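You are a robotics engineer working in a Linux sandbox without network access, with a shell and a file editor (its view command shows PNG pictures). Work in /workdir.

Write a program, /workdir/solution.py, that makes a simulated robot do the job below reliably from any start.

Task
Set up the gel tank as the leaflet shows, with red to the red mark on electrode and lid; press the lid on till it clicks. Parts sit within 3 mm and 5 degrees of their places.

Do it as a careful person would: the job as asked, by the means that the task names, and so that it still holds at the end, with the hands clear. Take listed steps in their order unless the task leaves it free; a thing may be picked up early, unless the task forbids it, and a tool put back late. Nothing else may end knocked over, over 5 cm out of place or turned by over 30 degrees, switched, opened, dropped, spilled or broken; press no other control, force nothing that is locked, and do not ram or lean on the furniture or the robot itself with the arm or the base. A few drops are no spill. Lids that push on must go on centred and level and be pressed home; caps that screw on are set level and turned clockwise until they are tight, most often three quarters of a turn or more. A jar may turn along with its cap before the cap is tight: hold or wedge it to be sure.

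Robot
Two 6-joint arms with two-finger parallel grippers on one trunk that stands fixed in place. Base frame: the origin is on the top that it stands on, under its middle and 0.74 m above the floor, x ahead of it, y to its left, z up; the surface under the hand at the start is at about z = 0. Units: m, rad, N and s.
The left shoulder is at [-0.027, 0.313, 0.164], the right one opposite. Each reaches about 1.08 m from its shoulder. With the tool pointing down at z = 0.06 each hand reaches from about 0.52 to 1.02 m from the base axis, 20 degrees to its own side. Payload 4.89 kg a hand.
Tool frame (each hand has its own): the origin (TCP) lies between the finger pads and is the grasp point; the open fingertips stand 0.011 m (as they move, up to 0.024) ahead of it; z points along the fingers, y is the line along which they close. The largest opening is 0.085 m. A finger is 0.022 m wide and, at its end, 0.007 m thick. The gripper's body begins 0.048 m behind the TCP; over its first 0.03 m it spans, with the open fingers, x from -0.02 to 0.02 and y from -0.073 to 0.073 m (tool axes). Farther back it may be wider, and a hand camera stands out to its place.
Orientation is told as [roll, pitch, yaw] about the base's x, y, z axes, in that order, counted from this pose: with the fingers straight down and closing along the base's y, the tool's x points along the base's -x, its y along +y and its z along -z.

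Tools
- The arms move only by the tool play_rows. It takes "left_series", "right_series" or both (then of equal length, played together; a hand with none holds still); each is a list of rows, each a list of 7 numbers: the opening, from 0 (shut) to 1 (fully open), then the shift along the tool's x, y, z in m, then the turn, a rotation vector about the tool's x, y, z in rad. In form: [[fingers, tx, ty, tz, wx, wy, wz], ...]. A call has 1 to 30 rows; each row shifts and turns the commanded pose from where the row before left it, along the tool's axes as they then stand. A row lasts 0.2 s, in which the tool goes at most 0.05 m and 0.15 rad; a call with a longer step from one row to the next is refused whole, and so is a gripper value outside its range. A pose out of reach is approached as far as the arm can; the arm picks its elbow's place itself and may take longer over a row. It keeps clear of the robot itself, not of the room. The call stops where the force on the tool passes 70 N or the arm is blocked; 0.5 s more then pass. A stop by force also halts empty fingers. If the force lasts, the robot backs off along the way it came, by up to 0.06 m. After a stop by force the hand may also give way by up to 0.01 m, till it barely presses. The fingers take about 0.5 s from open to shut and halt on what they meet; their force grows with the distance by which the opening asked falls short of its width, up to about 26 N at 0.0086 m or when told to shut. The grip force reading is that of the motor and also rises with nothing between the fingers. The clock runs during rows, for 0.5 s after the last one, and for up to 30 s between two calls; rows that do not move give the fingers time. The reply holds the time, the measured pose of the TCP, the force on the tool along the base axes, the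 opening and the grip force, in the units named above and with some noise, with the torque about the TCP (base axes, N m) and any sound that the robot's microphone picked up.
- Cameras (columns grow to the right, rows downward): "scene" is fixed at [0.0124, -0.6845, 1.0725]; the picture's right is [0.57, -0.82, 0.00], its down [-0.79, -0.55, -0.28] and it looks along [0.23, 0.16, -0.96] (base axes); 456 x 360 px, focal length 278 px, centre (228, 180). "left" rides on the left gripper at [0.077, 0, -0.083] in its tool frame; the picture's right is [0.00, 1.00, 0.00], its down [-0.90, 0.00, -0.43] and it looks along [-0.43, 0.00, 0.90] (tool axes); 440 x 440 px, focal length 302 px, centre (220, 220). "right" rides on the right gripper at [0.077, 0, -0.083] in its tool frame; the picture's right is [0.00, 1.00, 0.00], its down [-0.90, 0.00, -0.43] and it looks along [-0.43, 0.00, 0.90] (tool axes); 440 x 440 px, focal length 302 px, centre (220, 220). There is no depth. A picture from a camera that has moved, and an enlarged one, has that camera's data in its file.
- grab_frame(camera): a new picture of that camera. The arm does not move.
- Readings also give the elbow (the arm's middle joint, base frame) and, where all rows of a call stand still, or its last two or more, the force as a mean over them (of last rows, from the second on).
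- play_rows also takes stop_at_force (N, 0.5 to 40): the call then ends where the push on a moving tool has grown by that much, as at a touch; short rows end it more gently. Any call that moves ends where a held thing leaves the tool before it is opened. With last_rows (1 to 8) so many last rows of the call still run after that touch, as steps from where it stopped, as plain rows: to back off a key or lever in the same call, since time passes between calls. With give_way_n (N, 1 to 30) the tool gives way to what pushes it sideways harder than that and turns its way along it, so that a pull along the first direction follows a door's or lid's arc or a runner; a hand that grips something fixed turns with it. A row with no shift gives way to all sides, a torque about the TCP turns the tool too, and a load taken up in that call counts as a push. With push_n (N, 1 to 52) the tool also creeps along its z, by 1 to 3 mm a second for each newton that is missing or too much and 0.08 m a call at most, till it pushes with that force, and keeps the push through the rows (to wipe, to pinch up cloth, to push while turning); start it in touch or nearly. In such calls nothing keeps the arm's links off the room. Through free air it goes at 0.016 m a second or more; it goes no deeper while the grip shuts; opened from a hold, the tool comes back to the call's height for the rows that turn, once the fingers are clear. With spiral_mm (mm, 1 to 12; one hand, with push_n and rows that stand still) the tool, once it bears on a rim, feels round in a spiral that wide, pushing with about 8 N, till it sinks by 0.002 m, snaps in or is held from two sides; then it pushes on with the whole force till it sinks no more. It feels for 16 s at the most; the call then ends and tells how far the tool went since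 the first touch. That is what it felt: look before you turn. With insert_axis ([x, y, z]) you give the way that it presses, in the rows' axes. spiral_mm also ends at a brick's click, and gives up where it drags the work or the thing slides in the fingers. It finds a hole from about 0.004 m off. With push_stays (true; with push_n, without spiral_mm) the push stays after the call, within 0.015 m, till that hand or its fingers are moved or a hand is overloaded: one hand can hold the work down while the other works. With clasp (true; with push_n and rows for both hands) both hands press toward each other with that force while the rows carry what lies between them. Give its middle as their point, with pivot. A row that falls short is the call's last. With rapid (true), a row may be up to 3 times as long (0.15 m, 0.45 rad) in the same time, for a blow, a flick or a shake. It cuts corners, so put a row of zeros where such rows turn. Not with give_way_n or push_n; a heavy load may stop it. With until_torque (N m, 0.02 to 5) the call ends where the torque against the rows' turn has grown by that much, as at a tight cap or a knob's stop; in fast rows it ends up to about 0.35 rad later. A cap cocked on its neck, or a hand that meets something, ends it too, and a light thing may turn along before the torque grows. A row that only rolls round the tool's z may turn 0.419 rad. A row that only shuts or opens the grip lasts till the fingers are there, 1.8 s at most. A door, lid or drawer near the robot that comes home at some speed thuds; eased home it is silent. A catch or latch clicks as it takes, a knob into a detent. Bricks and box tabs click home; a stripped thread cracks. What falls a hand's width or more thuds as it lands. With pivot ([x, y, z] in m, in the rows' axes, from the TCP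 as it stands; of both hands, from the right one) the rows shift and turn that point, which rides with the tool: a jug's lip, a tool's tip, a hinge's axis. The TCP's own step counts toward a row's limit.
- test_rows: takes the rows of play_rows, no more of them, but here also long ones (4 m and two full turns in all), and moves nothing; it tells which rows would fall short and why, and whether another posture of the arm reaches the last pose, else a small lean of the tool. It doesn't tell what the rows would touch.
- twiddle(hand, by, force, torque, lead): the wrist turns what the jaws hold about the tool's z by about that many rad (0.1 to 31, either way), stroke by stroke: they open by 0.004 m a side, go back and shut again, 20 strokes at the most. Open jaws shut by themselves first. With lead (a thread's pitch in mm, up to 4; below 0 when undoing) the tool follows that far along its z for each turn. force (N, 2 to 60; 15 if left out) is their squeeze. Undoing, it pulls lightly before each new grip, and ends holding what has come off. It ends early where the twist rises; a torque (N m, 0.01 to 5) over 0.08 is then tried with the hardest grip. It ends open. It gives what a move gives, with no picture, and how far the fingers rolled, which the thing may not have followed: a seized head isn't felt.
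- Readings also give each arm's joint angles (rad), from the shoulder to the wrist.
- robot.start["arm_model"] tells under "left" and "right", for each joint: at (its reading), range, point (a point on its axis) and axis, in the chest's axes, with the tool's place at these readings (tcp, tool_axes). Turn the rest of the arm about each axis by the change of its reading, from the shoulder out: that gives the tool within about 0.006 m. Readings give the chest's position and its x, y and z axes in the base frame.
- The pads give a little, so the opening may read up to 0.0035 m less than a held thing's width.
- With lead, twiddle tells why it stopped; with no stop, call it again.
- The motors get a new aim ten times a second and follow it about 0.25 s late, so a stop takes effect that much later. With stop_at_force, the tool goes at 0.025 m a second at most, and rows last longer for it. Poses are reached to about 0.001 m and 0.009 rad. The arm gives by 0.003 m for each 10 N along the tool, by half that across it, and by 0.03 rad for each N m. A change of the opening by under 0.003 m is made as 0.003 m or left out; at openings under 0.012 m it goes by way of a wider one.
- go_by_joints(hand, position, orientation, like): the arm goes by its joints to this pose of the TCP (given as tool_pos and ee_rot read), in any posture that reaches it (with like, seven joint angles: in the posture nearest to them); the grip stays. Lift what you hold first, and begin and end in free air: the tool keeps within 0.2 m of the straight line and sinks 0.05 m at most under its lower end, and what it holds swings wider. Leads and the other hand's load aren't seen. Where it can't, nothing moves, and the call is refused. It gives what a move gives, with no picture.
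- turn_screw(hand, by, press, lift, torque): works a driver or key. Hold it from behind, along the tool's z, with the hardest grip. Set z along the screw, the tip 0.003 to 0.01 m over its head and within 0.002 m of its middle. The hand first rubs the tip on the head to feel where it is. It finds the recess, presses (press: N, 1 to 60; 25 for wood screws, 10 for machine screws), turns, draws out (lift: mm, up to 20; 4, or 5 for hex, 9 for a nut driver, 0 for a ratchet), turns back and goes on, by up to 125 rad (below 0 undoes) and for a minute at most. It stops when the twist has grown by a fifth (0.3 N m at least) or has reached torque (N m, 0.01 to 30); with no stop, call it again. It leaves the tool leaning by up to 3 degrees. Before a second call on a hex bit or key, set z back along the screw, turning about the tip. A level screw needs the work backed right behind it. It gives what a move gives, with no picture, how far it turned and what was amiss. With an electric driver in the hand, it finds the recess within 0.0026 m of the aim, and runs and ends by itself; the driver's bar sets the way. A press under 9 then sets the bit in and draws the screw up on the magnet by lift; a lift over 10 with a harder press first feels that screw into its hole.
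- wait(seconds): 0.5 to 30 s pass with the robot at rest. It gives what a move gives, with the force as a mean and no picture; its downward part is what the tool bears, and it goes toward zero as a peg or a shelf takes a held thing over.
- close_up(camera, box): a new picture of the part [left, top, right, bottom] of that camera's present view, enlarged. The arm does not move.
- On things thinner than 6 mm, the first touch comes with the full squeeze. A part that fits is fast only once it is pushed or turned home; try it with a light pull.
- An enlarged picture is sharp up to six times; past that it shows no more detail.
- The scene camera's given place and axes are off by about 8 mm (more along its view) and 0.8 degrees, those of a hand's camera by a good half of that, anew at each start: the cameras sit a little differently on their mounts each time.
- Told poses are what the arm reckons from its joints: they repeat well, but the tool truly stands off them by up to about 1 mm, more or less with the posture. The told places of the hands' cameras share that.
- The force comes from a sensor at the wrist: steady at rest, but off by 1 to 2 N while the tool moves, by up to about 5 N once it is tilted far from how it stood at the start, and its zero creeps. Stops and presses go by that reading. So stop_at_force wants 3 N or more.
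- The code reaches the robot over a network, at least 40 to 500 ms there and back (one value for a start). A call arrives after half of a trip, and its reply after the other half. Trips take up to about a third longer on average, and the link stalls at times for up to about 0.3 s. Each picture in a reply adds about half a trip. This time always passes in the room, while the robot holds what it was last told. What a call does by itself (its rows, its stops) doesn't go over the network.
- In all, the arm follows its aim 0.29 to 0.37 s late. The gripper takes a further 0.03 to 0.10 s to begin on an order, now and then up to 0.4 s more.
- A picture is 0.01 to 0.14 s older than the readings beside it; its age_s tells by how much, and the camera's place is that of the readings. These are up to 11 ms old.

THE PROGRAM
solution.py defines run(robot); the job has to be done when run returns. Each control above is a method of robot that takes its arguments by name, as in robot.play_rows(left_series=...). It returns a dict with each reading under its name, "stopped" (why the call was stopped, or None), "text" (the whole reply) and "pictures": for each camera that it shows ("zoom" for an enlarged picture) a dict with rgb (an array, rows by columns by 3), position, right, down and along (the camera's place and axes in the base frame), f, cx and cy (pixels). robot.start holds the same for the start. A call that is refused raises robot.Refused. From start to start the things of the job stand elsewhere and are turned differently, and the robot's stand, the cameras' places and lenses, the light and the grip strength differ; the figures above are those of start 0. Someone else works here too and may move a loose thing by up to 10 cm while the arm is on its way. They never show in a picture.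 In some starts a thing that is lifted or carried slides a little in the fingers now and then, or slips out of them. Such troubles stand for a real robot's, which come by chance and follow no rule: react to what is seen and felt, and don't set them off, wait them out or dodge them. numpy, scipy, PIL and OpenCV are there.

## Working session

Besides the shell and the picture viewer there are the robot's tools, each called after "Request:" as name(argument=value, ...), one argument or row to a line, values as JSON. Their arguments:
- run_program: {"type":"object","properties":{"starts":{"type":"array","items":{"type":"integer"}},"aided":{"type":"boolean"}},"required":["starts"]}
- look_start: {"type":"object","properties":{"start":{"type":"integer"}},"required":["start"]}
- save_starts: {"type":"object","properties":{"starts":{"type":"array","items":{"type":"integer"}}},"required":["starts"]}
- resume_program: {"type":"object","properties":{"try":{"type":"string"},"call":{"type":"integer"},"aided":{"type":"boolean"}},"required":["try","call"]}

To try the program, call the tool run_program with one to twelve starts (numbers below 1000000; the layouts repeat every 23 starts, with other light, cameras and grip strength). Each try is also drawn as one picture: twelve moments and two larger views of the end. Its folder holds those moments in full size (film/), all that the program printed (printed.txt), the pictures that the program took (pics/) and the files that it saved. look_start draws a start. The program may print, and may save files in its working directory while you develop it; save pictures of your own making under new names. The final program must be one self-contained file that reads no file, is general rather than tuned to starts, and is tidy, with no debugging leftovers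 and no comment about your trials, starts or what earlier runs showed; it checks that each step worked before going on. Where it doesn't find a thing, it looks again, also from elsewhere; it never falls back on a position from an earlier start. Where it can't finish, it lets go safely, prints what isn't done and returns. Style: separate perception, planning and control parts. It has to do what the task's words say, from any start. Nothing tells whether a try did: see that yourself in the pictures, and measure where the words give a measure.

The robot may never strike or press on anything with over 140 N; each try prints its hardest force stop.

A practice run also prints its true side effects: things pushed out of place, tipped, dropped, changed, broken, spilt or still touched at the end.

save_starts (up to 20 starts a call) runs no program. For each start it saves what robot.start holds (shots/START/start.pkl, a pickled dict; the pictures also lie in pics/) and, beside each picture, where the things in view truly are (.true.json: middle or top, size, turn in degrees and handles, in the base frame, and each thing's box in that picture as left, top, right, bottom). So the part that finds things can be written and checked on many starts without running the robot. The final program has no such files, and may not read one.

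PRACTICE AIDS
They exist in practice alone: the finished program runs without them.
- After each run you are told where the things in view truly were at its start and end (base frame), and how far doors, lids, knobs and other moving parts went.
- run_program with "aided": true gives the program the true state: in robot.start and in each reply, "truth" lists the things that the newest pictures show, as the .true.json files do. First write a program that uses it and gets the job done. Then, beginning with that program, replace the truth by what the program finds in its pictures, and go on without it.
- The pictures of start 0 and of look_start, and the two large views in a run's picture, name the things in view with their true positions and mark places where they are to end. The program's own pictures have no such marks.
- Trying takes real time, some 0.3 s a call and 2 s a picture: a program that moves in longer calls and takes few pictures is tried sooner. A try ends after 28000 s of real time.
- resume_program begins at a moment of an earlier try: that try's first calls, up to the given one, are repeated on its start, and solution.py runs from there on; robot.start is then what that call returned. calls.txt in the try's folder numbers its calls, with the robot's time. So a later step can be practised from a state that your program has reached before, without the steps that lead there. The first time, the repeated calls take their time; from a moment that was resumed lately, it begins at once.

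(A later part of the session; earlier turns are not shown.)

```bash
cd /workdir && cat src/30_perception* 
```

```text
# ---------------------------------------------------------------------------
# Perception
# ---------------------------------------------------------------------------

HUES = {"red": (-2, 11), "orange": (21, 10), "yellow": (46, 13), "green": (143, 24),
        "blue": (214, 14), "purple": (273, 24)}          # middle and half width, in degrees
CONTRASTS = {"light": 0.10, "dark": 0.35, "warm": 0.025}  # a clear step; 0.5 for the hues
GIVE = 0.3 * MM         # by how much a true edge may be off its model


def camera_frame(shot):
    return frame(shot["position"], np.c_[shot["right"], shot["down"], shot["along"]])


def bench_white(rgb):
    """The colour of the bare bench: that of the picture's smooth and brighter parts."""
    image = cv2.GaussianBlur(rgb.astype(np.float32), (0, 0), 2)
    light = np.log(image.mean(axis=2) + 5)
    busy = cv2.GaussianBlur(np.abs(light - cv2.GaussianBlur(light, (0, 0), 4)), (0, 0), 6)
    return np.median(image[(busy <= np.percentile(busy, 50)) & (light >= np.percentile(light, 35))], axis=0)


def finger_hulls(gap):
    """Corners of convex pieces that cover the fingers, in the tool's frame."""
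    half, tip, hulls = gap / 2 / MM, finger_reach(gap) / MM, [corners(block(21, 40, (-80, -46)))]
    for s in SIDES:
        knuckle = corners(block(14, (s * (half + 2), s * (half + 21)), (tip - 56, tip - 38)))
        hulls += [corners(block(11, (s * half, s * (half + 7)), (tip - 38, tip - 1))),
                  np.vstack([knuckle, corners(block(12, (s * (half + 2), s * (half + 14)), (tip - 36, tip - 15)))]),
                  np.vstack([knuckle, corners(block(19, (s * 10, s * 68), (-80, -58)))])]
    return hulls


def sample(image, pixels):
    """The image at these pixels (rows by columns by 2); NaN outside it."""
    return cv2.remap(image, pixels.astype(np.float32), None, cv2.INTER_LINEAR, borderValue=(np.nan,) * 4)


def first_hit(boxes, eye, rays):
    """After how many of its lengths each ray from the eye enters one of the boxes."""
    boxes, rays = np.array(boxes), rays[:, None] + 1e-9
    middle = (boxes[:, 0] - eye) / rays
    half = np.maximum(boxes[:, 1] - 0.4 * MM, 0) / np.abs(rays)
    enter, leave = (middle - half).max(axis=2), (middle + half).min(axis=2)
    return np.where((enter < leave) & (leave > 0), enter, np.inf).min(axis=1)


def hidden_by(boxes, eye, points):
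    return first_hit(boxes, eye, points - eye) < 1


class Eye:
    """What is learnt about a camera: its white, and how it truly sits on its mount."""

    def __init__(self):
        self.whites, self.mount = [], np.eye(4)
        self.slack = 0.010      # how far off the mount may still be

    @property
    def white(self):
        return np.median(self.whites, axis=0).astype(np.float32)


class Picture:
    """A hand camera's picture, with the pose of the hand, its load and the robot's body at that time."""

    def __init__(self, shot, eye, tool, gap, body, load=()):
        self.rgb, self.focal, self.eye = shot["rgb"], shot["f"], eye
        self.centre = np.array([shot["cx"], shot["cy"]]) - 0.5
        self.told = camera_frame(shot)
        self.tool, self.gap, self.body, self.load = tool, gap, body, load
        self.channels = {}

    @property
    def camera(self):
        return self.told @ self.eye.mount

    def project(self, points, mount=None):
        """Pixels and depths of points given in the base frame."""
        local = carry(inverse(self.camera if mount is None else self.told @ mount), points)
        depth = np.maximum(local[..., 2], 0.01)
        return self.centre + self.focal * local[..., :2] / depth[..., None], depth

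    @cached_property
    def rays(self):
        """The way that each pixel looks, in the camera's frame and 1 m long along its axis."""
        pixels = np.dstack(np.indices(self.rgb.shape[:2])[::-1])
        return np.dstack([(pixels - self.centre) / self.focal, np.ones(self.rgb.shape[:2])]).astype(np.float32)

    def cover(self, hulls):
        """Mask of the pixels that convex pieces take up."""
        mask = np.zeros(self.rgb.shape[:2], np.uint8)
        for hull in hulls:
            pixels, depth = self.project(hull)
            if depth.max() > 0.03:
                cv2.fillConvexPoly(mask, cv2.convexHull(pixels.clip(-2e4, 2e4).round().astype(np.int32)), 1)
        return mask

    @cached_property
    def blind(self):
        """Mask of the pixels that show the robot itself or its load."""
        mask = self.cover([carry(self.tool, hull) for hull in [*finger_hulls(self.gap), *self.load]])
        size = 2 * int(self.eye.slack * self.focal / 0.12) + 1
        mask = cv2.dilate(mask, cv2.getStructuringElement(cv2.MORPH_ELLIPSE, (size, size)))
        centres, radii = carry(inverse(self.camera), self.body[0]), self.body[1]
        distances = np.linalg.norm(centres, axis=1)
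        limits = np.sqrt(np.maximum(distances ** 2 - radii ** 2, 1e-6))
        return (mask > 0) | (unit(self.rays) @ centres.T.astype(np.float32) > limits).any(axis=2)

    def channel(self, name):
        """A map of brightness or of one colour; NaN where the robot is in the way."""
        if name not in self.channels:
            blur = 1.5 if name == "warm" else 0.7
            image = cv2.GaussianBlur(self.rgb.astype(np.float32), (0, 0), blur) / self.eye.white
            if name in HUES:
                hue, saturation, value = cv2.split(cv2.cvtColor(image, cv2.COLOR_RGB2HSV))
                middle, half = HUES[name]
                window = np.clip((half - np.abs((hue - middle + 180) % 360 - 180)) / 6 + 0.5, 0, 1)
                strength = saturation * value / (value + 0.06) * (1.8 if name == "blue" else 1.0)
                result = window * np.clip((strength - 0.18) / 0.22, 0, 1)
            elif name == "black":
                result = np.clip((0.5 - image.max(axis=2)) / 0.15, 0, 1)
            elif name == "warm":
                result = np.clip((image[..., 0] - image[..., 2]) / (image.sum(axis=2) + 0.3), -0.02, 0.08)
            elif name == "colour":
                result = image
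            else:
                result = np.log(image.mean(axis=2) + 0.08) * (-1 if name == "dark" else 1)
            result[self.blind] = np.nan
            self.channels[name] = result.astype(np.float32)
        return self.channels[name]

    @cached_property
    def grain(self):
        """Size of the chance steps in brightness from one pixel to the next."""
        return np.nanmedian(np.abs(np.diff(self.channel("colour"), axis=1)))

    def depths(self, things):
        """How far along the view the nearest of the things lies at each pixel, 9 m at most."""
        depths = np.full(self.rgb.shape[:2], 9.0, np.float32)
        for thing, pose in things.items():
            shape, camera = SHAPES[thing], inverse(pose) @ self.camera
            if not shape.clear:
                mask = self.cover([carry(pose, shape.hull)]) > 0
                hits = first_hit(shape.solids, camera[:3, 3], self.rays[mask] @ camera[:3, :3].T)
                depths[mask] = np.minimum(depths[mask], hits)
        return depths

    def open_to(self, points, others):
        """Which points are in the picture and hidden neither by the robot nor by other things."""
        pixels, depth = self.project(points)
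        seen = np.isfinite(sample(self.channel("light"), pixels[None])[0]) & (depth > 0.03)
        for thing, pose in others.items():
            if seen.any() and not SHAPES[thing].clear:
                local = inverse(pose)
                seen[seen] = ~hidden_by(SHAPES[thing].solids, carry(local, self.camera[:3, 3]),
                                        carry(local, points[seen]))
        return seen


@dataclass
class Outline:
    """A thing's edge points in one picture, and the steps in brightness found beside them."""
    points: np.ndarray      # in the thing's frame
    pixels: np.ndarray
    normals: np.ndarray
    moves: np.ndarray       # pixels along the normal for each m that the point moves
    blur: np.ndarray        # pixels by which a true edge may be off
    steps: np.ndarray       # pixels along the normal to the likeliest steps
    weights: np.ndarray


def steps_beside(picture, pixels, normals, channels, reach):
    """Offsets and weights of the five best steps along each normal at which its channel falls."""
    offsets = np.arange(-reach - 3, reach + 4)
    grid = pixels[:, None] + offsets[:, None] * normals[:, None]
    sideways = 1.5 * normals[:, None, ::-1] * (1, -1)

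    def profiles(channel, rows):
        return sum(sample(picture.channel(channel), grid[rows] + k * sideways[rows]) for k in (-1, 0, 1)) / 3

    colours = profiles("colour", slice(None))
    slopes = np.sqrt(((colours[:, 1:-3] - colours[:, 3:-1]) ** 2).mean(axis=2))
    before, here, after = slopes[:, :-2], slopes[:, 1:-1], slopes[:, 2:]
    strength = here / (0.025 * (colours[:, 3:-3].mean(axis=2) + 0.08) + 2.5 * picture.grain)
    weights = np.where((here > before) & (here >= after), strength ** 3 / (1 + strength ** 3), 0)
    for name in set(CHANNELS[index] for index in channels) - {"any"}:
        rows = channels == CHANNELS.index(name)
        profile = profiles(name, rows)
        fall = np.nan_to_num(profile[:, :-6] - profile[:, 6:]) / CONTRASTS.get(name, 0.5)
        weights[rows] *= np.clip(2 * fall, 0, 1)
    places = offsets[3:-3] + np.where(weights > 0, (after - before) / (4 * here - 2 * (before + after) + 1e-9), 0)
    best = np.argsort(-weights * (1 + 0.01 * np.nan_to_num(strength)), axis=1)[:, :5]
    return np.take_along_axis(places, best, axis=1), np.take_along_axis(weights, best, axis=1)


def trace(picture, shape, pose, others, reach, give=GIVE):
    """Looks for the edges of a thing within reach (m) of where the pose has them; None if unseen."""
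    eye = carry(inverse(pose), picture.camera[:3, 3])
    points, first, second = shape.edges[:, :3], shape.edges[:, 3:6], shape.edges[:, 6:9]
    view = unit(eye - points)
    facing = np.array([(first * view).sum(axis=1), (second * view).sum(axis=1)])
    across = np.cross(view, unit(np.cross(first, second)))
    rim = facing.min(axis=0) < 0.02
    channels = np.where(rim, shape.edges[:, 9], shape.edges[:, 10]).astype(int)
    keep = (facing.max(axis=0) > 0.08) & (channels > 0) & (np.linalg.norm(across, axis=1) > 0.35)
    keep[keep] = ~hidden_by(shape.solids, eye, points[keep])
    keep[keep] = picture.open_to(carry(pose, points[keep]), others) if keep.any() else []
    if keep.sum() < 6:
        return None
    across = unit(across * np.sign((across * (first + second)).sum(axis=1))[:, None])
    points = points + shape.edges[:, 11:] * np.where(rim[:, None], across - first - second, -0.3 * (first + second))
    across = across[keep] @ pose[:3, :3].T
    channels = channels[keep]
    spots = carry(pose, points[keep])
    pixels, depth = picture.project(spots)
    tangents = unit(picture.project(spots + MM * np.cross(first, second)[keep] @ pose[:3, :3].T)[0] - pixels)
    normals = tangents[:, ::-1] * (1, -1)
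    outward = ((picture.project(spots + MM * across)[0] - pixels) * normals).sum(axis=1) / MM
    normals *= np.sign(outward)[:, None]
    reach = int(np.clip(reach * picture.focal / np.median(depth), 2, 70))
    return Outline(points[keep], pixels, normals, across * np.abs(outward)[:, None],
                   np.hypot(0.6, give * outward), *steps_beside(picture, pixels, normals, channels, reach))


def agreement(misses, weights, width):
    """Weight and miss of the step that suits each edge point best."""
    votes = weights * np.exp(-0.5 * (misses / width[:, None]) ** 2)
    best = votes.argmax(axis=-1)[..., None]
    return np.take_along_axis(votes, best, -1)[..., 0], np.take_along_axis(misses, best, -1)[..., 0]


@dataclass
class Sighting:
    pose: np.ndarray
    support: float = 0.0    # share of the edge points in view that the pictures bear out
    count: int = 0          # number of those points
    outlines: list = ()


def fit(thing, guess, pictures, spread, others, axes=np.eye(3), give=GIVE):
    """Fits a thing's edges to pictures; spread is the guess's doubt along and about the axes."""
    shape, spread = SHAPES[thing], np.array(spread, float)
    hub = frame(carry(guess, shape.bounds[0]), axes)
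    radius = np.linalg.norm(shape.bounds[1])
    reach = 2.5 * np.hypot(spread[:3].max(), 0.7 * radius * spread[3:].max())
    random = np.random.default_rng(0)
    twist, pose = np.zeros(6), guess
    for stage in range(3):
        within = (reach, 0.002 + 3 * give, 0.0006 + 3 * give)[stage]
        outlines = [trace(picture, shape, pose, others, within, give) for picture in pictures]
        found = [outline for outline in outlines if outline]
        if not found:
            return Sighting(guess)
        points, moves, blur, steps, weights = (np.concatenate([getattr(o, key) for o in found])
                                               for key in ("points", "moves", "blur", "steps", "weights"))
        arms, moves = carry(inverse(hub) @ pose, points), moves @ axes
        slope = np.c_[moves, np.cross(arms, moves)] * spread
        doubt = np.linalg.norm(slope, axis=1)
        start = twist / spread
        trial = start + np.r_[np.zeros((1, 6)), 1.2 * random.normal(size=(0 if stage else 48, 6))]
        share = min(0.25, 40 / len(points))     # points on one edge tell much the same
        for loose in (0.5, 0.35, 0.25, 0.15, 0.1, 0.05, 0.02, 0, 0) if stage == 0 else (0, 0, 0, 0):
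            width = np.hypot(1.5 * blur, loose * doubt)
            votes, misses = agreement(steps - ((trial - start) @ slope.T)[..., None], weights, width)
            pull = share * votes / width ** 2 * 2.25
            trial += np.linalg.solve((pull[:, None] * slope.T) @ slope + np.eye(6),
                                     ((pull * misses) @ slope - trial)[..., None])[..., 0]
        best = np.argmax(share * 2.25 * votes.sum(axis=1) - 0.5 * (trial ** 2).sum(axis=1))
        twist = trial[best] * spread
        pose = hub @ twist_frame(twist) @ inverse(hub) @ guess
    return Sighting(pose, float(votes[best].mean()), len(points), outlines)


def flat(shift, turn):
    """The doubt about a thing that stands level."""
    return shift, shift, 0.3 * MM, 0.001, 0.001, turn


def loose(shift, turn):
    return (shift,) * 3 + (turn,) * 3


def calibrate(eye, tank, pictures, others):
    """Finds how the camera sits on its mount, and the tank's place, from several sides."""
    state = np.zeros(10)
    scale = np.array([0.006] * 3 + [0.012] * 3 + [0.02, 0.02, 0.0007, 0.1])

    def unpack(values):
        return twist_frame(values[:6]), tank @ flat_frame(values[6], values[7], values[9], values[8])

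    def residuals(scaled, matches):
        mount, pose = unpack(scaled * scale)
        return np.concatenate([3 * scaled] + [
            weight * ((picture.project(carry(pose, points), mount)[0] - targets) * normals).sum(axis=1)
            for picture, points, targets, normals, weight in matches])

    for spread in ((0.009, 0.009, 0.006, 0.02, 0.02, 0.04), loose(0.003, 0.01), loose(0.001, 0.004)):
        eye.mount, pose = unpack(state)
        matches = []
        for picture in pictures:
            sighting = fit("tank", pose, [picture], spread, others)
            if sighting.support > 0.4:
                outline = sighting.outlines[0]
                votes, misses = agreement(outline.steps, outline.weights, 2 * outline.blur)
                matches.append((picture, outline.points, outline.pixels + misses[:, None] * outline.normals,
                                outline.normals, np.sqrt(votes) / outline.blur))
        state = scale * least_squares(residuals, state / scale, args=(matches,), loss="soft_l1", f_scale=2).x
    eye.mount, pose = unpack(state)
    return fit("tank", pose, pictures, flat(0.5 * MM, 0.003), others)


class Bench:
    """The bench as seen from above, put together from pictures, in square cells."""

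    def __init__(self, pictures, middle, radius, cell, others):
        self.pictures, self.cell, self.maps = pictures, cell, {}
        ticks = np.arange(-radius, radius + cell, cell)
        self.grid = np.dstack(np.meshgrid(middle[0] + ticks, middle[1] + ticks, indexing="ij"))
        hulls = [carry(pose, SHAPES[thing].hull) for thing, pose in others.items()]
        self.masks = [picture.cover(hulls) for picture in pictures]

    def map(self, channel, height):
        if (channel, height) not in self.maps:
            points = np.dstack([self.grid, np.full(self.grid.shape[:2], height)])
            total, weight = 0, 0
            for picture, mask in zip(self.pictures, self.masks):
                pixels, depth = picture.project(points)
                image = np.where(mask, np.nan, picture.channel(channel))
                size = self.cell * picture.focal / max(picture.camera[2, 3], 0.1)
                values = sample(cv2.GaussianBlur(image, (0, 0), 0.3 * size), pixels)
                steep = unit(picture.camera[:3, 3] - points)[..., 2].clip(0) ** 10 / depth ** 2
                known = np.isfinite(values) & (depth > 0.03)
                total, weight = total + np.where(known, values * steep, 0), weight + known * steep
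            self.maps[channel, height] = (total / np.where(weight > 0, weight, np.nan)).astype(np.float32)
        return self.maps[channel, height]

    def search(self, thing, count):
        """The likeliest places of a thing that stands upright, as (score, pose)."""
        shape, size = SHAPES[thing], len(self.grid)
        spots = np.array([(inside, outside) for _, inside, outside in shape.probes]) * MM
        extent = np.linalg.norm(spots[..., :2], axis=-1).max()
        pad = int(extent / self.cell) + 2
        padded = cache(lambda channel, height: np.pad(self.map(channel, height), pad, constant_values=np.nan)
                       / np.float32(CONTRASTS.get(channel, 0.5)))
        best, heading = np.full((size, size), -np.inf, np.float32), np.zeros((size, size))
        for yaw in np.arange(0, np.pi * (1 if shape.twins else 2), 1.5 * self.cell / extent):
            cells = pad + np.round(spots @ rot(2, yaw).T / self.cell).astype(int)
            score = np.zeros((size, size), np.float32)
            for (channel, *_), spot, cell in zip(shape.probes, spots, cells):
                inside, outside = (padded(channel, round(z, 4))[i:i + size, j:j + size]
                                   for z, (i, j, _) in zip(spot[:, 2], cell))
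                score += cv2.patchNaNs(np.clip(inside - outside, -1, 1), 0)
            heading[score > best] = yaw
            best = np.maximum(best, score)
        found = []
        for _ in range(count):
            i, j = np.unravel_index(best.argmax(), best.shape)
            found.append((best[i, j], flat_frame(*self.grid[i, j], heading[i, j])))
            best[np.linalg.norm(self.grid - self.grid[i, j], axis=2) < 0.25 * extent] = -np.inf
        return found
```

```bash
cd /workdir && cat src/35_scene* src/40_arm*
```

```text
@cache
def paint_spots(shape, channel):
    """Spots on a thing's faces of one colour, each with its normal times its weighted area."""
    rows = []
    for (middle, half), colour, weight in shape.paints:
        for axis, side in itertools.product(range(3), SIDES if colour == channel else ()):
            ticks = [np.linspace(-1, 1, 2 * int(np.ceil(h / 0.0035)) + 1)[1::2] for h in half]
            ticks[axis] = [side]
            spots = middle + half * np.array(list(itertools.product(*ticks)))
            area = 4 * weight * half.prod() / half[axis] / len(spots)
            rows.append(np.c_[spots, np.tile(side * area * np.eye(3)[axis], (len(spots), 1))])
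    return np.vstack(rows)


class Colours:
    """Where pictures show a thing's colours, leaving out what other things account for."""

    def __init__(self, thing, pictures, others, channels=None):
        self.shape, self.views = SHAPES[thing], []
        for picture in pictures:
            depths = picture.depths(others)
            for channel in channels or dict.fromkeys(colour for _, colour, _ in self.shape.paints):
                hulls = [carry(pose, corners(box + [[0], [1.5 * MM]])) for other, pose in others.items()
                         for box, colour, _ in SHAPES[other].paints if colour == channel]
                hulls += [carry(pose, SHAPES[other].hull) for other, pose in others.items() if other == "leaflet"]
                image = np.where(picture.cover(hulls), np.nan, picture.channel(channel))
                self.views.append((picture, depths, channel, image))

    def cover(self, poses):
        """For each pose, the painted area that shows its colour, and all of it that is in view."""
        found = due = 0.0
        for picture, depths, channel, image in self.views:
            spots = paint_spots(self.shape, channel)
            points = poses[:, None, :3, 3] + spots[:, :3] @ poses[:, :3, :3].transpose(0, 2, 1)
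            areas = (spots[:, 3:] @ poses[:, :3, :3].transpose(0, 2, 1) * unit(picture.camera[:3, 3] - points)).sum(-1)
            pixels, depth = picture.project(points)
            values = sample(image, pixels)
            areas = np.where(np.isfinite(values) & (depth < sample(depths, pixels)), areas.clip(0), 0)
            found, due = found + (areas * np.nan_to_num(values)).sum(axis=1), due + areas.sum(axis=1)
        return found, due

    def score(self, poses):
        found, due = self.cover(poses)
        lowest = (poses[:, 2, 3:] + poses[:, 2, :3] @ self.shape.hull.T).min(axis=1)
        return found - 0.5 * due + 0.1 * np.minimum(lowest + MM, 0)

    def clumps(self, middle, radius, count):
        """The points near the middle at which most pictures show a patch of the colours."""
        ticks = np.arange(-radius, radius, 0.006)
        grid = np.stack(np.meshgrid(middle[0] + ticks, middle[1] + ticks, np.arange(0.004, 0.1, 0.008)), axis=-1)
        grid, heat = grid.reshape(len(ticks), -1, 3), 0.0
        for picture, _, _, image in self.views:
            size, image = picture.focal / picture.project(middle)[1], np.nan_to_num(image)
            patches = cv2.GaussianBlur(image, (0, 0), 0.010 * size) - cv2.GaussianBlur(image, (0, 0), 0.035 * size)
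            heat = heat + np.sqrt(np.nan_to_num(sample(patches, picture.project(grid)[0])).clip(0))
        grid, heat, found = grid.reshape(-1, 3), heat.ravel(), []
        while len(found) < count and heat.max() > 0.3:
            found.append(grid[heat.argmax()])
            heat[np.linalg.norm((grid - found[-1])[:, :2], axis=1) < 0.035] = 0
        return found

    def poses_at(self, point, count, random):
        """Poses about a point that cover the colours best, found by trial and betterment."""
        middle = frame(self.shape.bounds[0])

        def scattered(poses, shift, turns):
            moves = np.tile(np.eye(4), (len(poses), 1, 1))
            moves[:, :3, :3] = Rotation.from_rotvec(turns).as_matrix()
            moves[:, :3, 3] = random.normal(0, shift, (len(poses), 3))
            return poses @ middle @ moves @ inverse(middle)

        poses = scattered(np.tile(frame(point) @ inverse(middle), (1200, 1, 1)), 0.005,
                          Rotation.random(1200, random).as_rotvec())
        poses = poses[np.argsort(-self.score(poses))[:16]]
        for size in np.geomspace(1, 0.08, 16):
            trials = np.repeat(poses, 24, axis=0)
            trials = scattered(trials, 0.005 * size, random.normal(0, 0.25 * size, (len(trials), 3)))
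            trials = np.concatenate([poses[:, None], trials.reshape(len(poses), -1, 4, 4)], axis=1)
            scores = self.score(trials.reshape(-1, 4, 4)).reshape(len(poses), -1)
            poses = trials[np.arange(len(poses)), scores.argmax(axis=1)]
        return list(poses[np.argsort(-scores.max(axis=1))[:count]])


def lying_flat(shape, pose, level):
    """The pose laid square on the bench if it is nearly so, else None."""
    axis = np.abs(pose[2, :3]).argmax()
    up = pose[:3, axis] * np.sign(pose[2, axis])
    middle = frame(carry(pose, shape.bounds[0]))
    pose = middle @ twist_frame(np.r_[0, 0, 0, np.cross(up, (0, 0, 1))]) @ inverse(middle) @ pose
    height = carry(pose, shape.hull)[:, 2].min() - level
    return raised(pose, -height) if up[2] > np.cos(0.1) and abs(height) < 0.004 else None


class Scene:
    """What is known of the bench: where each thing is, and which parts sit in their seats."""

    def __init__(self):
        self.eye, self.places, self.seated = Eye(), {}, []

    def besides(self, thing):
        return {other: pose for other, pose in self.places.items() if other != thing}

    def note(self, thing, pose):
        """Keeps a thing's place; what sits in the tank goes along with it."""
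        for part in self.seated if thing == "tank" else ():
            self.places[part] = pose @ inverse(self.places[thing]) @ self.places[part]
        self.places[thing] = pose

    def accept(self, thing, sighting, leeway=0.0):
        sure = sighting.support > SHAPES[thing].sure - leeway and sighting.count >= 15
        if sure:
            self.note(thing, sighting.pose)
        return sure

    def confirm(self, thing, pictures, spread):
        """Measures a thing anew about its known place; False if it does not show there."""
        return self.accept(thing, fit(thing, self.places[thing], pictures, spread, self.besides(thing)))

    def red_end_first(self, thing, pose, pictures):
        """The tank's or the lid's pose with x toward its red mark; None if that does not show."""
        poses = np.array([pose, pose @ HALF_TURN])
        others = {other: place for other, place in self.besides(thing).items() if other not in self.seated}
        found, due = Colours(thing, pictures, others, ["red"]).cover(poses)
        shares = found / (due + 3e-5)
        return poses[shares.argmax()] if shares.max() > 0.15 + 2 * shares.min() else None

    def calibrate(self, pictures):
        """Learns how the camera sits, and which way round the tank stands."""
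        sighting = calibrate(self.eye, self.places["tank"], pictures, {})
        pose = self.red_end_first("tank", sighting.pose, pictures)
        if pose is None or sighting.support < 0.65:
            return False
        self.places["tank"], self.eye.slack = pose, MM
        return True

    def upright_guesses(self, thing, pictures, middle, radius):
        """Likely places of a thing that stands upright, and the size of the cells that they lie in."""
        cell = np.clip(np.linalg.norm(SHAPES[thing].bounds[1, :2]) / 34, 0.003, 0.008)
        others = {other: pose for other, pose in self.besides(thing).items()
                  if thing != "tank" or other not in self.seated}
        return Bench(pictures, middle, radius, cell, others).search(thing, 4), cell

    def find(self, thing, pictures, middle, radius, leeway=0.0):
        """Looks for a thing that stands upright on the bench; with leeway, a fair likeness will do."""
        guesses, cell = self.upright_guesses(thing, pictures, middle, radius)
        found = [(score, fit(thing, pose, pictures, flat(1.3 * cell, 0.04), self.besides(thing),
                             give=GIVE + 0.17 * self.eye.slack))
                 for score, pose in guesses if score >= SHAPES[thing].enough * (1 - leeway)]
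        if not found:
            return False
        _, best = max(found, key=lambda pair: pair[0] * pair[1].support * np.sqrt(min(pair[1].count, 150)))
        if thing in ("tank", "lid") and self.eye.slack <= MM:
            best.pose = self.red_end_first(thing, best.pose, pictures)
        return best.pose is not None and self.accept(thing, best, leeway)

    def fill_rack(self, rack, pictures):
        """Tells which part stands in which of a rack's slots; False if they don't show there."""
        slots, height, parts = RACKS[rack]
        poses = [self.places[rack] @ frame((x * MM, 0.0, height * MM)) for x in slots]
        sightings = [[fit(part, pose, pictures, flat(0.002, 0.02), self.places) for pose in poses] for part in parts]
        supports = np.array([[sighting.support for sighting in row] for row in sightings])
        pairs = list(zip(*linear_sum_assignment(supports, maximize=True)))
        if sorted(supports[pair] for pair in pairs)[1] < 0.5:
            return False
        shift = frame(np.median([(sightings[i][j].pose - poses[j])[:3, 3] for i, j in pairs], axis=0))
        self.places[rack] = shift @ self.places[rack]
        self.places.update({parts[i]: shift @ poses[j] for i, j in pairs})
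        return True

    def hunt(self, thing, pictures, middle, radius):
        """Looks for a part that may lie in any attitude, anywhere about the middle."""
        shape, others, random = SHAPES[thing], self.besides(thing), np.random.default_rng(0)
        guesses = [self.places[thing], seat_of(thing, self.places["tank"])]
        if shape.probes:
            guesses += [pose for _, pose in self.upright_guesses(thing, pictures, middle, radius)[0]]
        else:
            colours = Colours(thing, pictures, others)
            guesses += [pose for point in colours.clumps(middle, radius, 4)
                        for pose in colours.poses_at(point, 4, random)]
        sightings = [fit(thing, pose, pictures, loose(0.004, 0.08), others) for pose in guesses]
        return self.accept(thing, max(sightings, key=lambda s: (s.support - 0.4) * s.count))

    def settle(self, thing, pictures):
        """Measures a part that may lie askew, from several sides."""
        others = self.besides(thing)
        askew = fit(thing, self.places[thing], pictures, loose(0.002, 0.04), others)
        pose = lying_flat(SHAPES[thing], askew.pose, self.places["tank"][2, 3])
        square = askew if pose is None else fit(thing, pose, pictures, flat(MM, 0.02), others)
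        return self.accept(thing, square if square.support > askew.support - 0.07 else askew)

    def in_hand(self, thing, pinch, guess, pictures):
        """Measures a held part, which may have slid or swung between the pads."""
        closing = guess[:3, pinch.axis]
        level = unit(np.cross(closing, (0, 0, 1)))
        axes, others = np.c_[level, closing, np.cross(level, closing)], self.besides(thing)
        near, far = (fit(thing, guess, pictures, spread, others, axes) for spread in (
            (0.001, 0.0008, 0.005, 0.006, 0.02, 0.006), (0.006, 0.0008, 0.009, 0.01, 0.12, 0.01)))
        return far if far.support > near.support + 0.1 else near

    def sits(self, thing):
        """Whether the part's known place is its seat."""
        shape = SHAPES[thing]
        middle, seat = frame(shape.bounds[0]), seat_of(thing, self.places["tank"])
        misses = [apart(self.places[thing] @ middle, pose @ middle) for pose in shape.alike(seat)]
        return any(distance < 0.003 and angle < 0.06 for distance, angle in misses)

    def bare(self, pictures, middle):
        """A test for points at which the pictures show nothing but the bench."""
        bench = Bench(pictures, middle, 0.6, 0.005, {})
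        empty = (np.abs(bench.map("light", 0.0)) < 0.3) & (bench.map("warm", 0.0) < 0.025)

        def test(points):
            return sample(empty.astype(np.float32), ((points[:, :2] - bench.grid[0, 0]) / bench.cell)[None, :, ::-1]) > 0.9
        return test


# ---------------------------------------------------------------------------
# Planning: the arms and what they must keep clear of
# ---------------------------------------------------------------------------

DOWN = np.diag([-1.0, 1.0, -1.0])       # tool axes with the fingers straight down
UPPER_ARM, FOREARM, WRIST, OFFSET, TOOL = 0.425, 0.392, 0.100, 0.134, 0.242


def beads(start, end, radius, count):
    """A capsule as a row of spheres (x, y, z, radius)."""
    return np.c_[np.linspace(start, end, count), np.full(count, radius)]


PALM = np.vstack([beads((0, 0, -0.26), (0, 0, -0.085), 0.041, 7),
                  beads((0.045, 0, -0.110), (0.080, 0, -0.100), 0.028, 2)])


def hand_beads(gap):
    """Spheres round the gripper and its camera, in the tool's frame."""
    links = [beads((0, s * (gap / 2 + 0.012), -0.025), (0, s * (gap / 4 + 0.031), -0.075), 0.020, 3)
             for s in SIDES]
    tips = [beads((x, s * (gap / 2 + 0.005), -0.005), (x, s * (gap / 2 + 0.004), finger_reach(gap) - 0.005),
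                  0.005, 2) for s in SIDES for x in (-0.006, 0.006)]
    return np.vstack([PALM] + links + tips)


def finger_beads(gap, inset=0.0):
    """A finer model of the fingers for tight places; inset takes a layer off their pads."""
    half, tip = gap / 2 / MM, finger_reach(gap) / MM
    pad = itertools.product(np.linspace(-11, 11, 5), (half + inset / MM, half + 7), (tip, tip - 9, tip - 18))
    link = [(x, y, z) for x in (-13, 0, 13)
            for y, z in ((half + 14, tip - 16), (half + 21, tip - 38), (half / 2 + 50, -58))]
    points = np.array([*pad, *link]) * MM
    return np.vstack([np.c_[points * (1, s, 1), np.zeros(len(points))] for s in SIDES])


def placed(spheres, frames):
    """Spheres that ride with each of the frames, as (centres, radii)."""
    frames = np.reshape(frames, (-1, 4, 4))
    return frames[:, None, :3, 3] + spheres[:, :3] @ frames[:, :3, :3].transpose(0, 2, 1), spheres[:, 3]


class Arm:
    """Kinematics of one arm; a posture is its six joint angles."""

    def __init__(self, hand, start):
        model = start["arm_model"][hand]
        self.hand = hand
        self.side = 1.0 if hand == "right" else -1.0
        self.shoulder = np.array(start["chest position"]) + model["point"][0]
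        self.low, self.high = np.delete(np.array(model["range"]), 2, axis=0).T

    def _links(self, q):
        """Heading of the arm's plane; elbow, wrist and tool in that plane's axes."""
        heading = rot(2, self.side * q[:, 0])
        pitch = rot(1, q[:, 1] + q[:, 2] - q[:, 3])
        elbow = UPPER_ARM * rot(1, q[:, 1])[:, :, 2]
        wrist = elbow + FOREARM * rot(1, q[:, 1] + q[:, 2])[:, :, 2]
        axes = (pitch @ rot(0, -self.side * (q[:, 4] - np.pi / 2))
                @ rot(2, -self.side * q[:, 5]) @ DOWN)
        tcp = wrist + (0, self.side * OFFSET, 0) + WRIST * pitch[:, :, 0] + TOOL * axes[:, :, 2]
        return heading, elbow, wrist, pitch[:, :, 0], tcp, axes

    def tools(self, q):
        """Tool frames of a list of postures."""
        heading, _, _, _, tcp, axes = self._links(np.atleast_2d(q))
        m = np.tile(np.eye(4), (len(tcp), 1, 1))
        m[:, :3, :3] = heading @ axes
        m[:, :3, 3] = self.shoulder + np.einsum("nij,nj->ni", heading, tcp)
        return m

    def postures(self, tools):
        """Postures for a list of tool frames; NaN where out of reach."""
        tools = np.array(tools).reshape(-1, 4, 4)
        w = tools[:, :3, 3] - TOOL * tools[:, :3, 2] - self.shoulder
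        radius = np.hypot(w[:, 0], w[:, 1])
        with np.errstate(invalid="ignore", divide="ignore"):
            heading = wrap(np.arctan2(w[:, 1], w[:, 0]) - np.arcsin(self.side * OFFSET / radius))
            m = rot(2, -heading) @ tools[:, :3, :3] @ DOWN
            pitch = np.arctan2(m[:, 0, 2], m[:, 2, 2])
            roll = -np.arcsin(np.clip(m[:, 1, 2], -1, 1))
            spin = np.arctan2(m[:, 1, 0], m[:, 1, 1])
            r = np.sqrt(radius ** 2 - OFFSET ** 2) - WRIST * np.cos(pitch)
            z = w[:, 2] + WRIST * np.sin(pitch)
            elbow = np.arccos((r * r + z * z - UPPER_ARM ** 2 - FOREARM ** 2)
                              / (2 * UPPER_ARM * FOREARM))
            lift = np.arctan2(r, z) - np.arctan2(FOREARM * np.sin(elbow),
                                                 UPPER_ARM + FOREARM * np.cos(elbow))
        return np.c_[self.side * heading, lift, elbow, lift + elbow - pitch,
                     np.pi / 2 - self.side * roll, -self.side * spin]

    @staticmethod
    def drawn_up(q):
        """The posture with the arm drawn up over its shoulder, without swinging it round."""
        lift, elbow = (-0.45, 1.6) if q[1] + q[2] > 0 else (-0.7, 0.35)
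        return np.r_[q[0], lift, elbow, q[3] + lift + elbow - q[1] - q[2], q[4:]]

    def slack(self, q):
        """Angle left to the nearest joint limit or straight wrist; -1 out of reach."""
        room = np.minimum(q - self.low, self.high - q).min(axis=1)
        room = np.minimum(room, np.pi / 2 - 0.3 - np.abs(q[:, 4] - np.pi / 2))
        return np.nan_to_num(room, nan=-1.0)

    def body(self, q, gap):
        """Spheres round the arm in each posture, by link."""
        hand = hand_beads(gap)
        heading, elbow, wrist, out, tcp, axes = self._links(np.atleast_2d(q))
        zero, side = np.zeros_like(elbow), np.array([0.0, self.side, 0.0])

        def capsule(start, end, radius, count):
            t = np.linspace(0, 1, count)[:, None]
            return start[:, None] * (1 - t) + end[:, None] * t, np.full(count, radius)

        links = {
            "foot": [capsule(zero - (0, 0, 0.11), zero + (0, 0, 0.025), 0.064, 5),
                     capsule(zero - (0, 0, 0.16), zero - (0, 0, 0.14), 0.078, 2),
                     capsule(zero + 0.05 * side, zero + 0.165 * side, 0.064, 4),
                     capsule(zero + 0.13 * side, zero + 0.14 * side, 0.083, 2)],
            "upper": [capsule(0.1 * elbow + 0.138 * side, 0.92 * elbow + 0.138 * side, 0.059, 11),
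                      capsule(elbow + 0.02 * side, elbow + 0.147 * side, 0.059, 4)],
            "fore": [capsule(0.9 * elbow + 0.1 * wrist + 0.007 * side,
                             0.07 * elbow + 0.93 * wrist + 0.007 * side, 0.042, 11)],
            "wrist": [capsule(wrist - 0.013 * side, wrist + 0.127 * side, 0.042, 5),
                      capsule(wrist + OFFSET * side - 0.02 * out,
                              wrist + OFFSET * side + 0.07 * out, 0.042, 3)],
            "hand": [(tcp[:, None] + hand[:, :3] @ axes.transpose(0, 2, 1), hand[:, 3])],
        }
        return {name: (self.shoulder + np.concatenate([c for c, _ in rows], axis=1)
                       @ heading.transpose(0, 2, 1), np.concatenate([r for _, r in rows]))
                for name, rows in links.items()}


def join(*groups):
    return np.concatenate([c for c, _ in groups], axis=1), np.concatenate([r for _, r in groups])


def gap_between(a, b):
    """Least distance between two groups of spheres, for each posture."""
    square = ((a[0] ** 2).sum(-1)[:, :, None] + (b[0] ** 2).sum(-1)[:, None, :]
              - 2 * a[0] @ b[0].transpose(0, 2, 1))
    return (np.sqrt(np.maximum(square, 0)) - a[1][:, None] - b[1]).min(axis=(1, 2))


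def gap_to_bench(group):
    return (group[0][..., 2] - group[1]).min(axis=1)


def gap_to_boxes(group, pose, boxes):
    """Least distance to boxes given in a frame, for each posture."""
    centres, least = carry(inverse(pose), group[0]).astype(np.float32), np.inf
    for middle, half in np.float32(boxes):
        outside = np.maximum(np.abs(centres - middle) - half, 0)
        least = np.minimum(least, np.einsum("nmi,nmi->nm", outside, outside))
    return (np.sqrt(least) - group[1]).min(axis=1)


def gap_to_leaflet(group, pose):
    """Distance to the leaflet's stand, a prism with a sloping front."""
    p = carry(inverse(pose), group[0])
    front, back, top = np.array(LEAFLET_SIDE) * MM
    nearest, inside = np.inf, True
    for a, b in ((front, top), (top, back)):
        d, along = p[..., 1:] - a, b - a
        t = np.clip(d @ along / (along @ along), 0, 1)
        nearest = np.minimum(nearest, np.linalg.norm(d - t[..., None] * along, axis=-1))
        inside = inside & (d @ (-along[1], along[0]) < 0)
    across = np.abs(p[..., 0]) - LEAFLET_WIDTH * MM / 2
    section = np.where(inside, -nearest, nearest)
    distance = (np.hypot(np.maximum(section, 0), np.maximum(across, 0))
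                + np.minimum(np.maximum(section, across), 0))
    return (distance - group[1]).min(axis=1)
```

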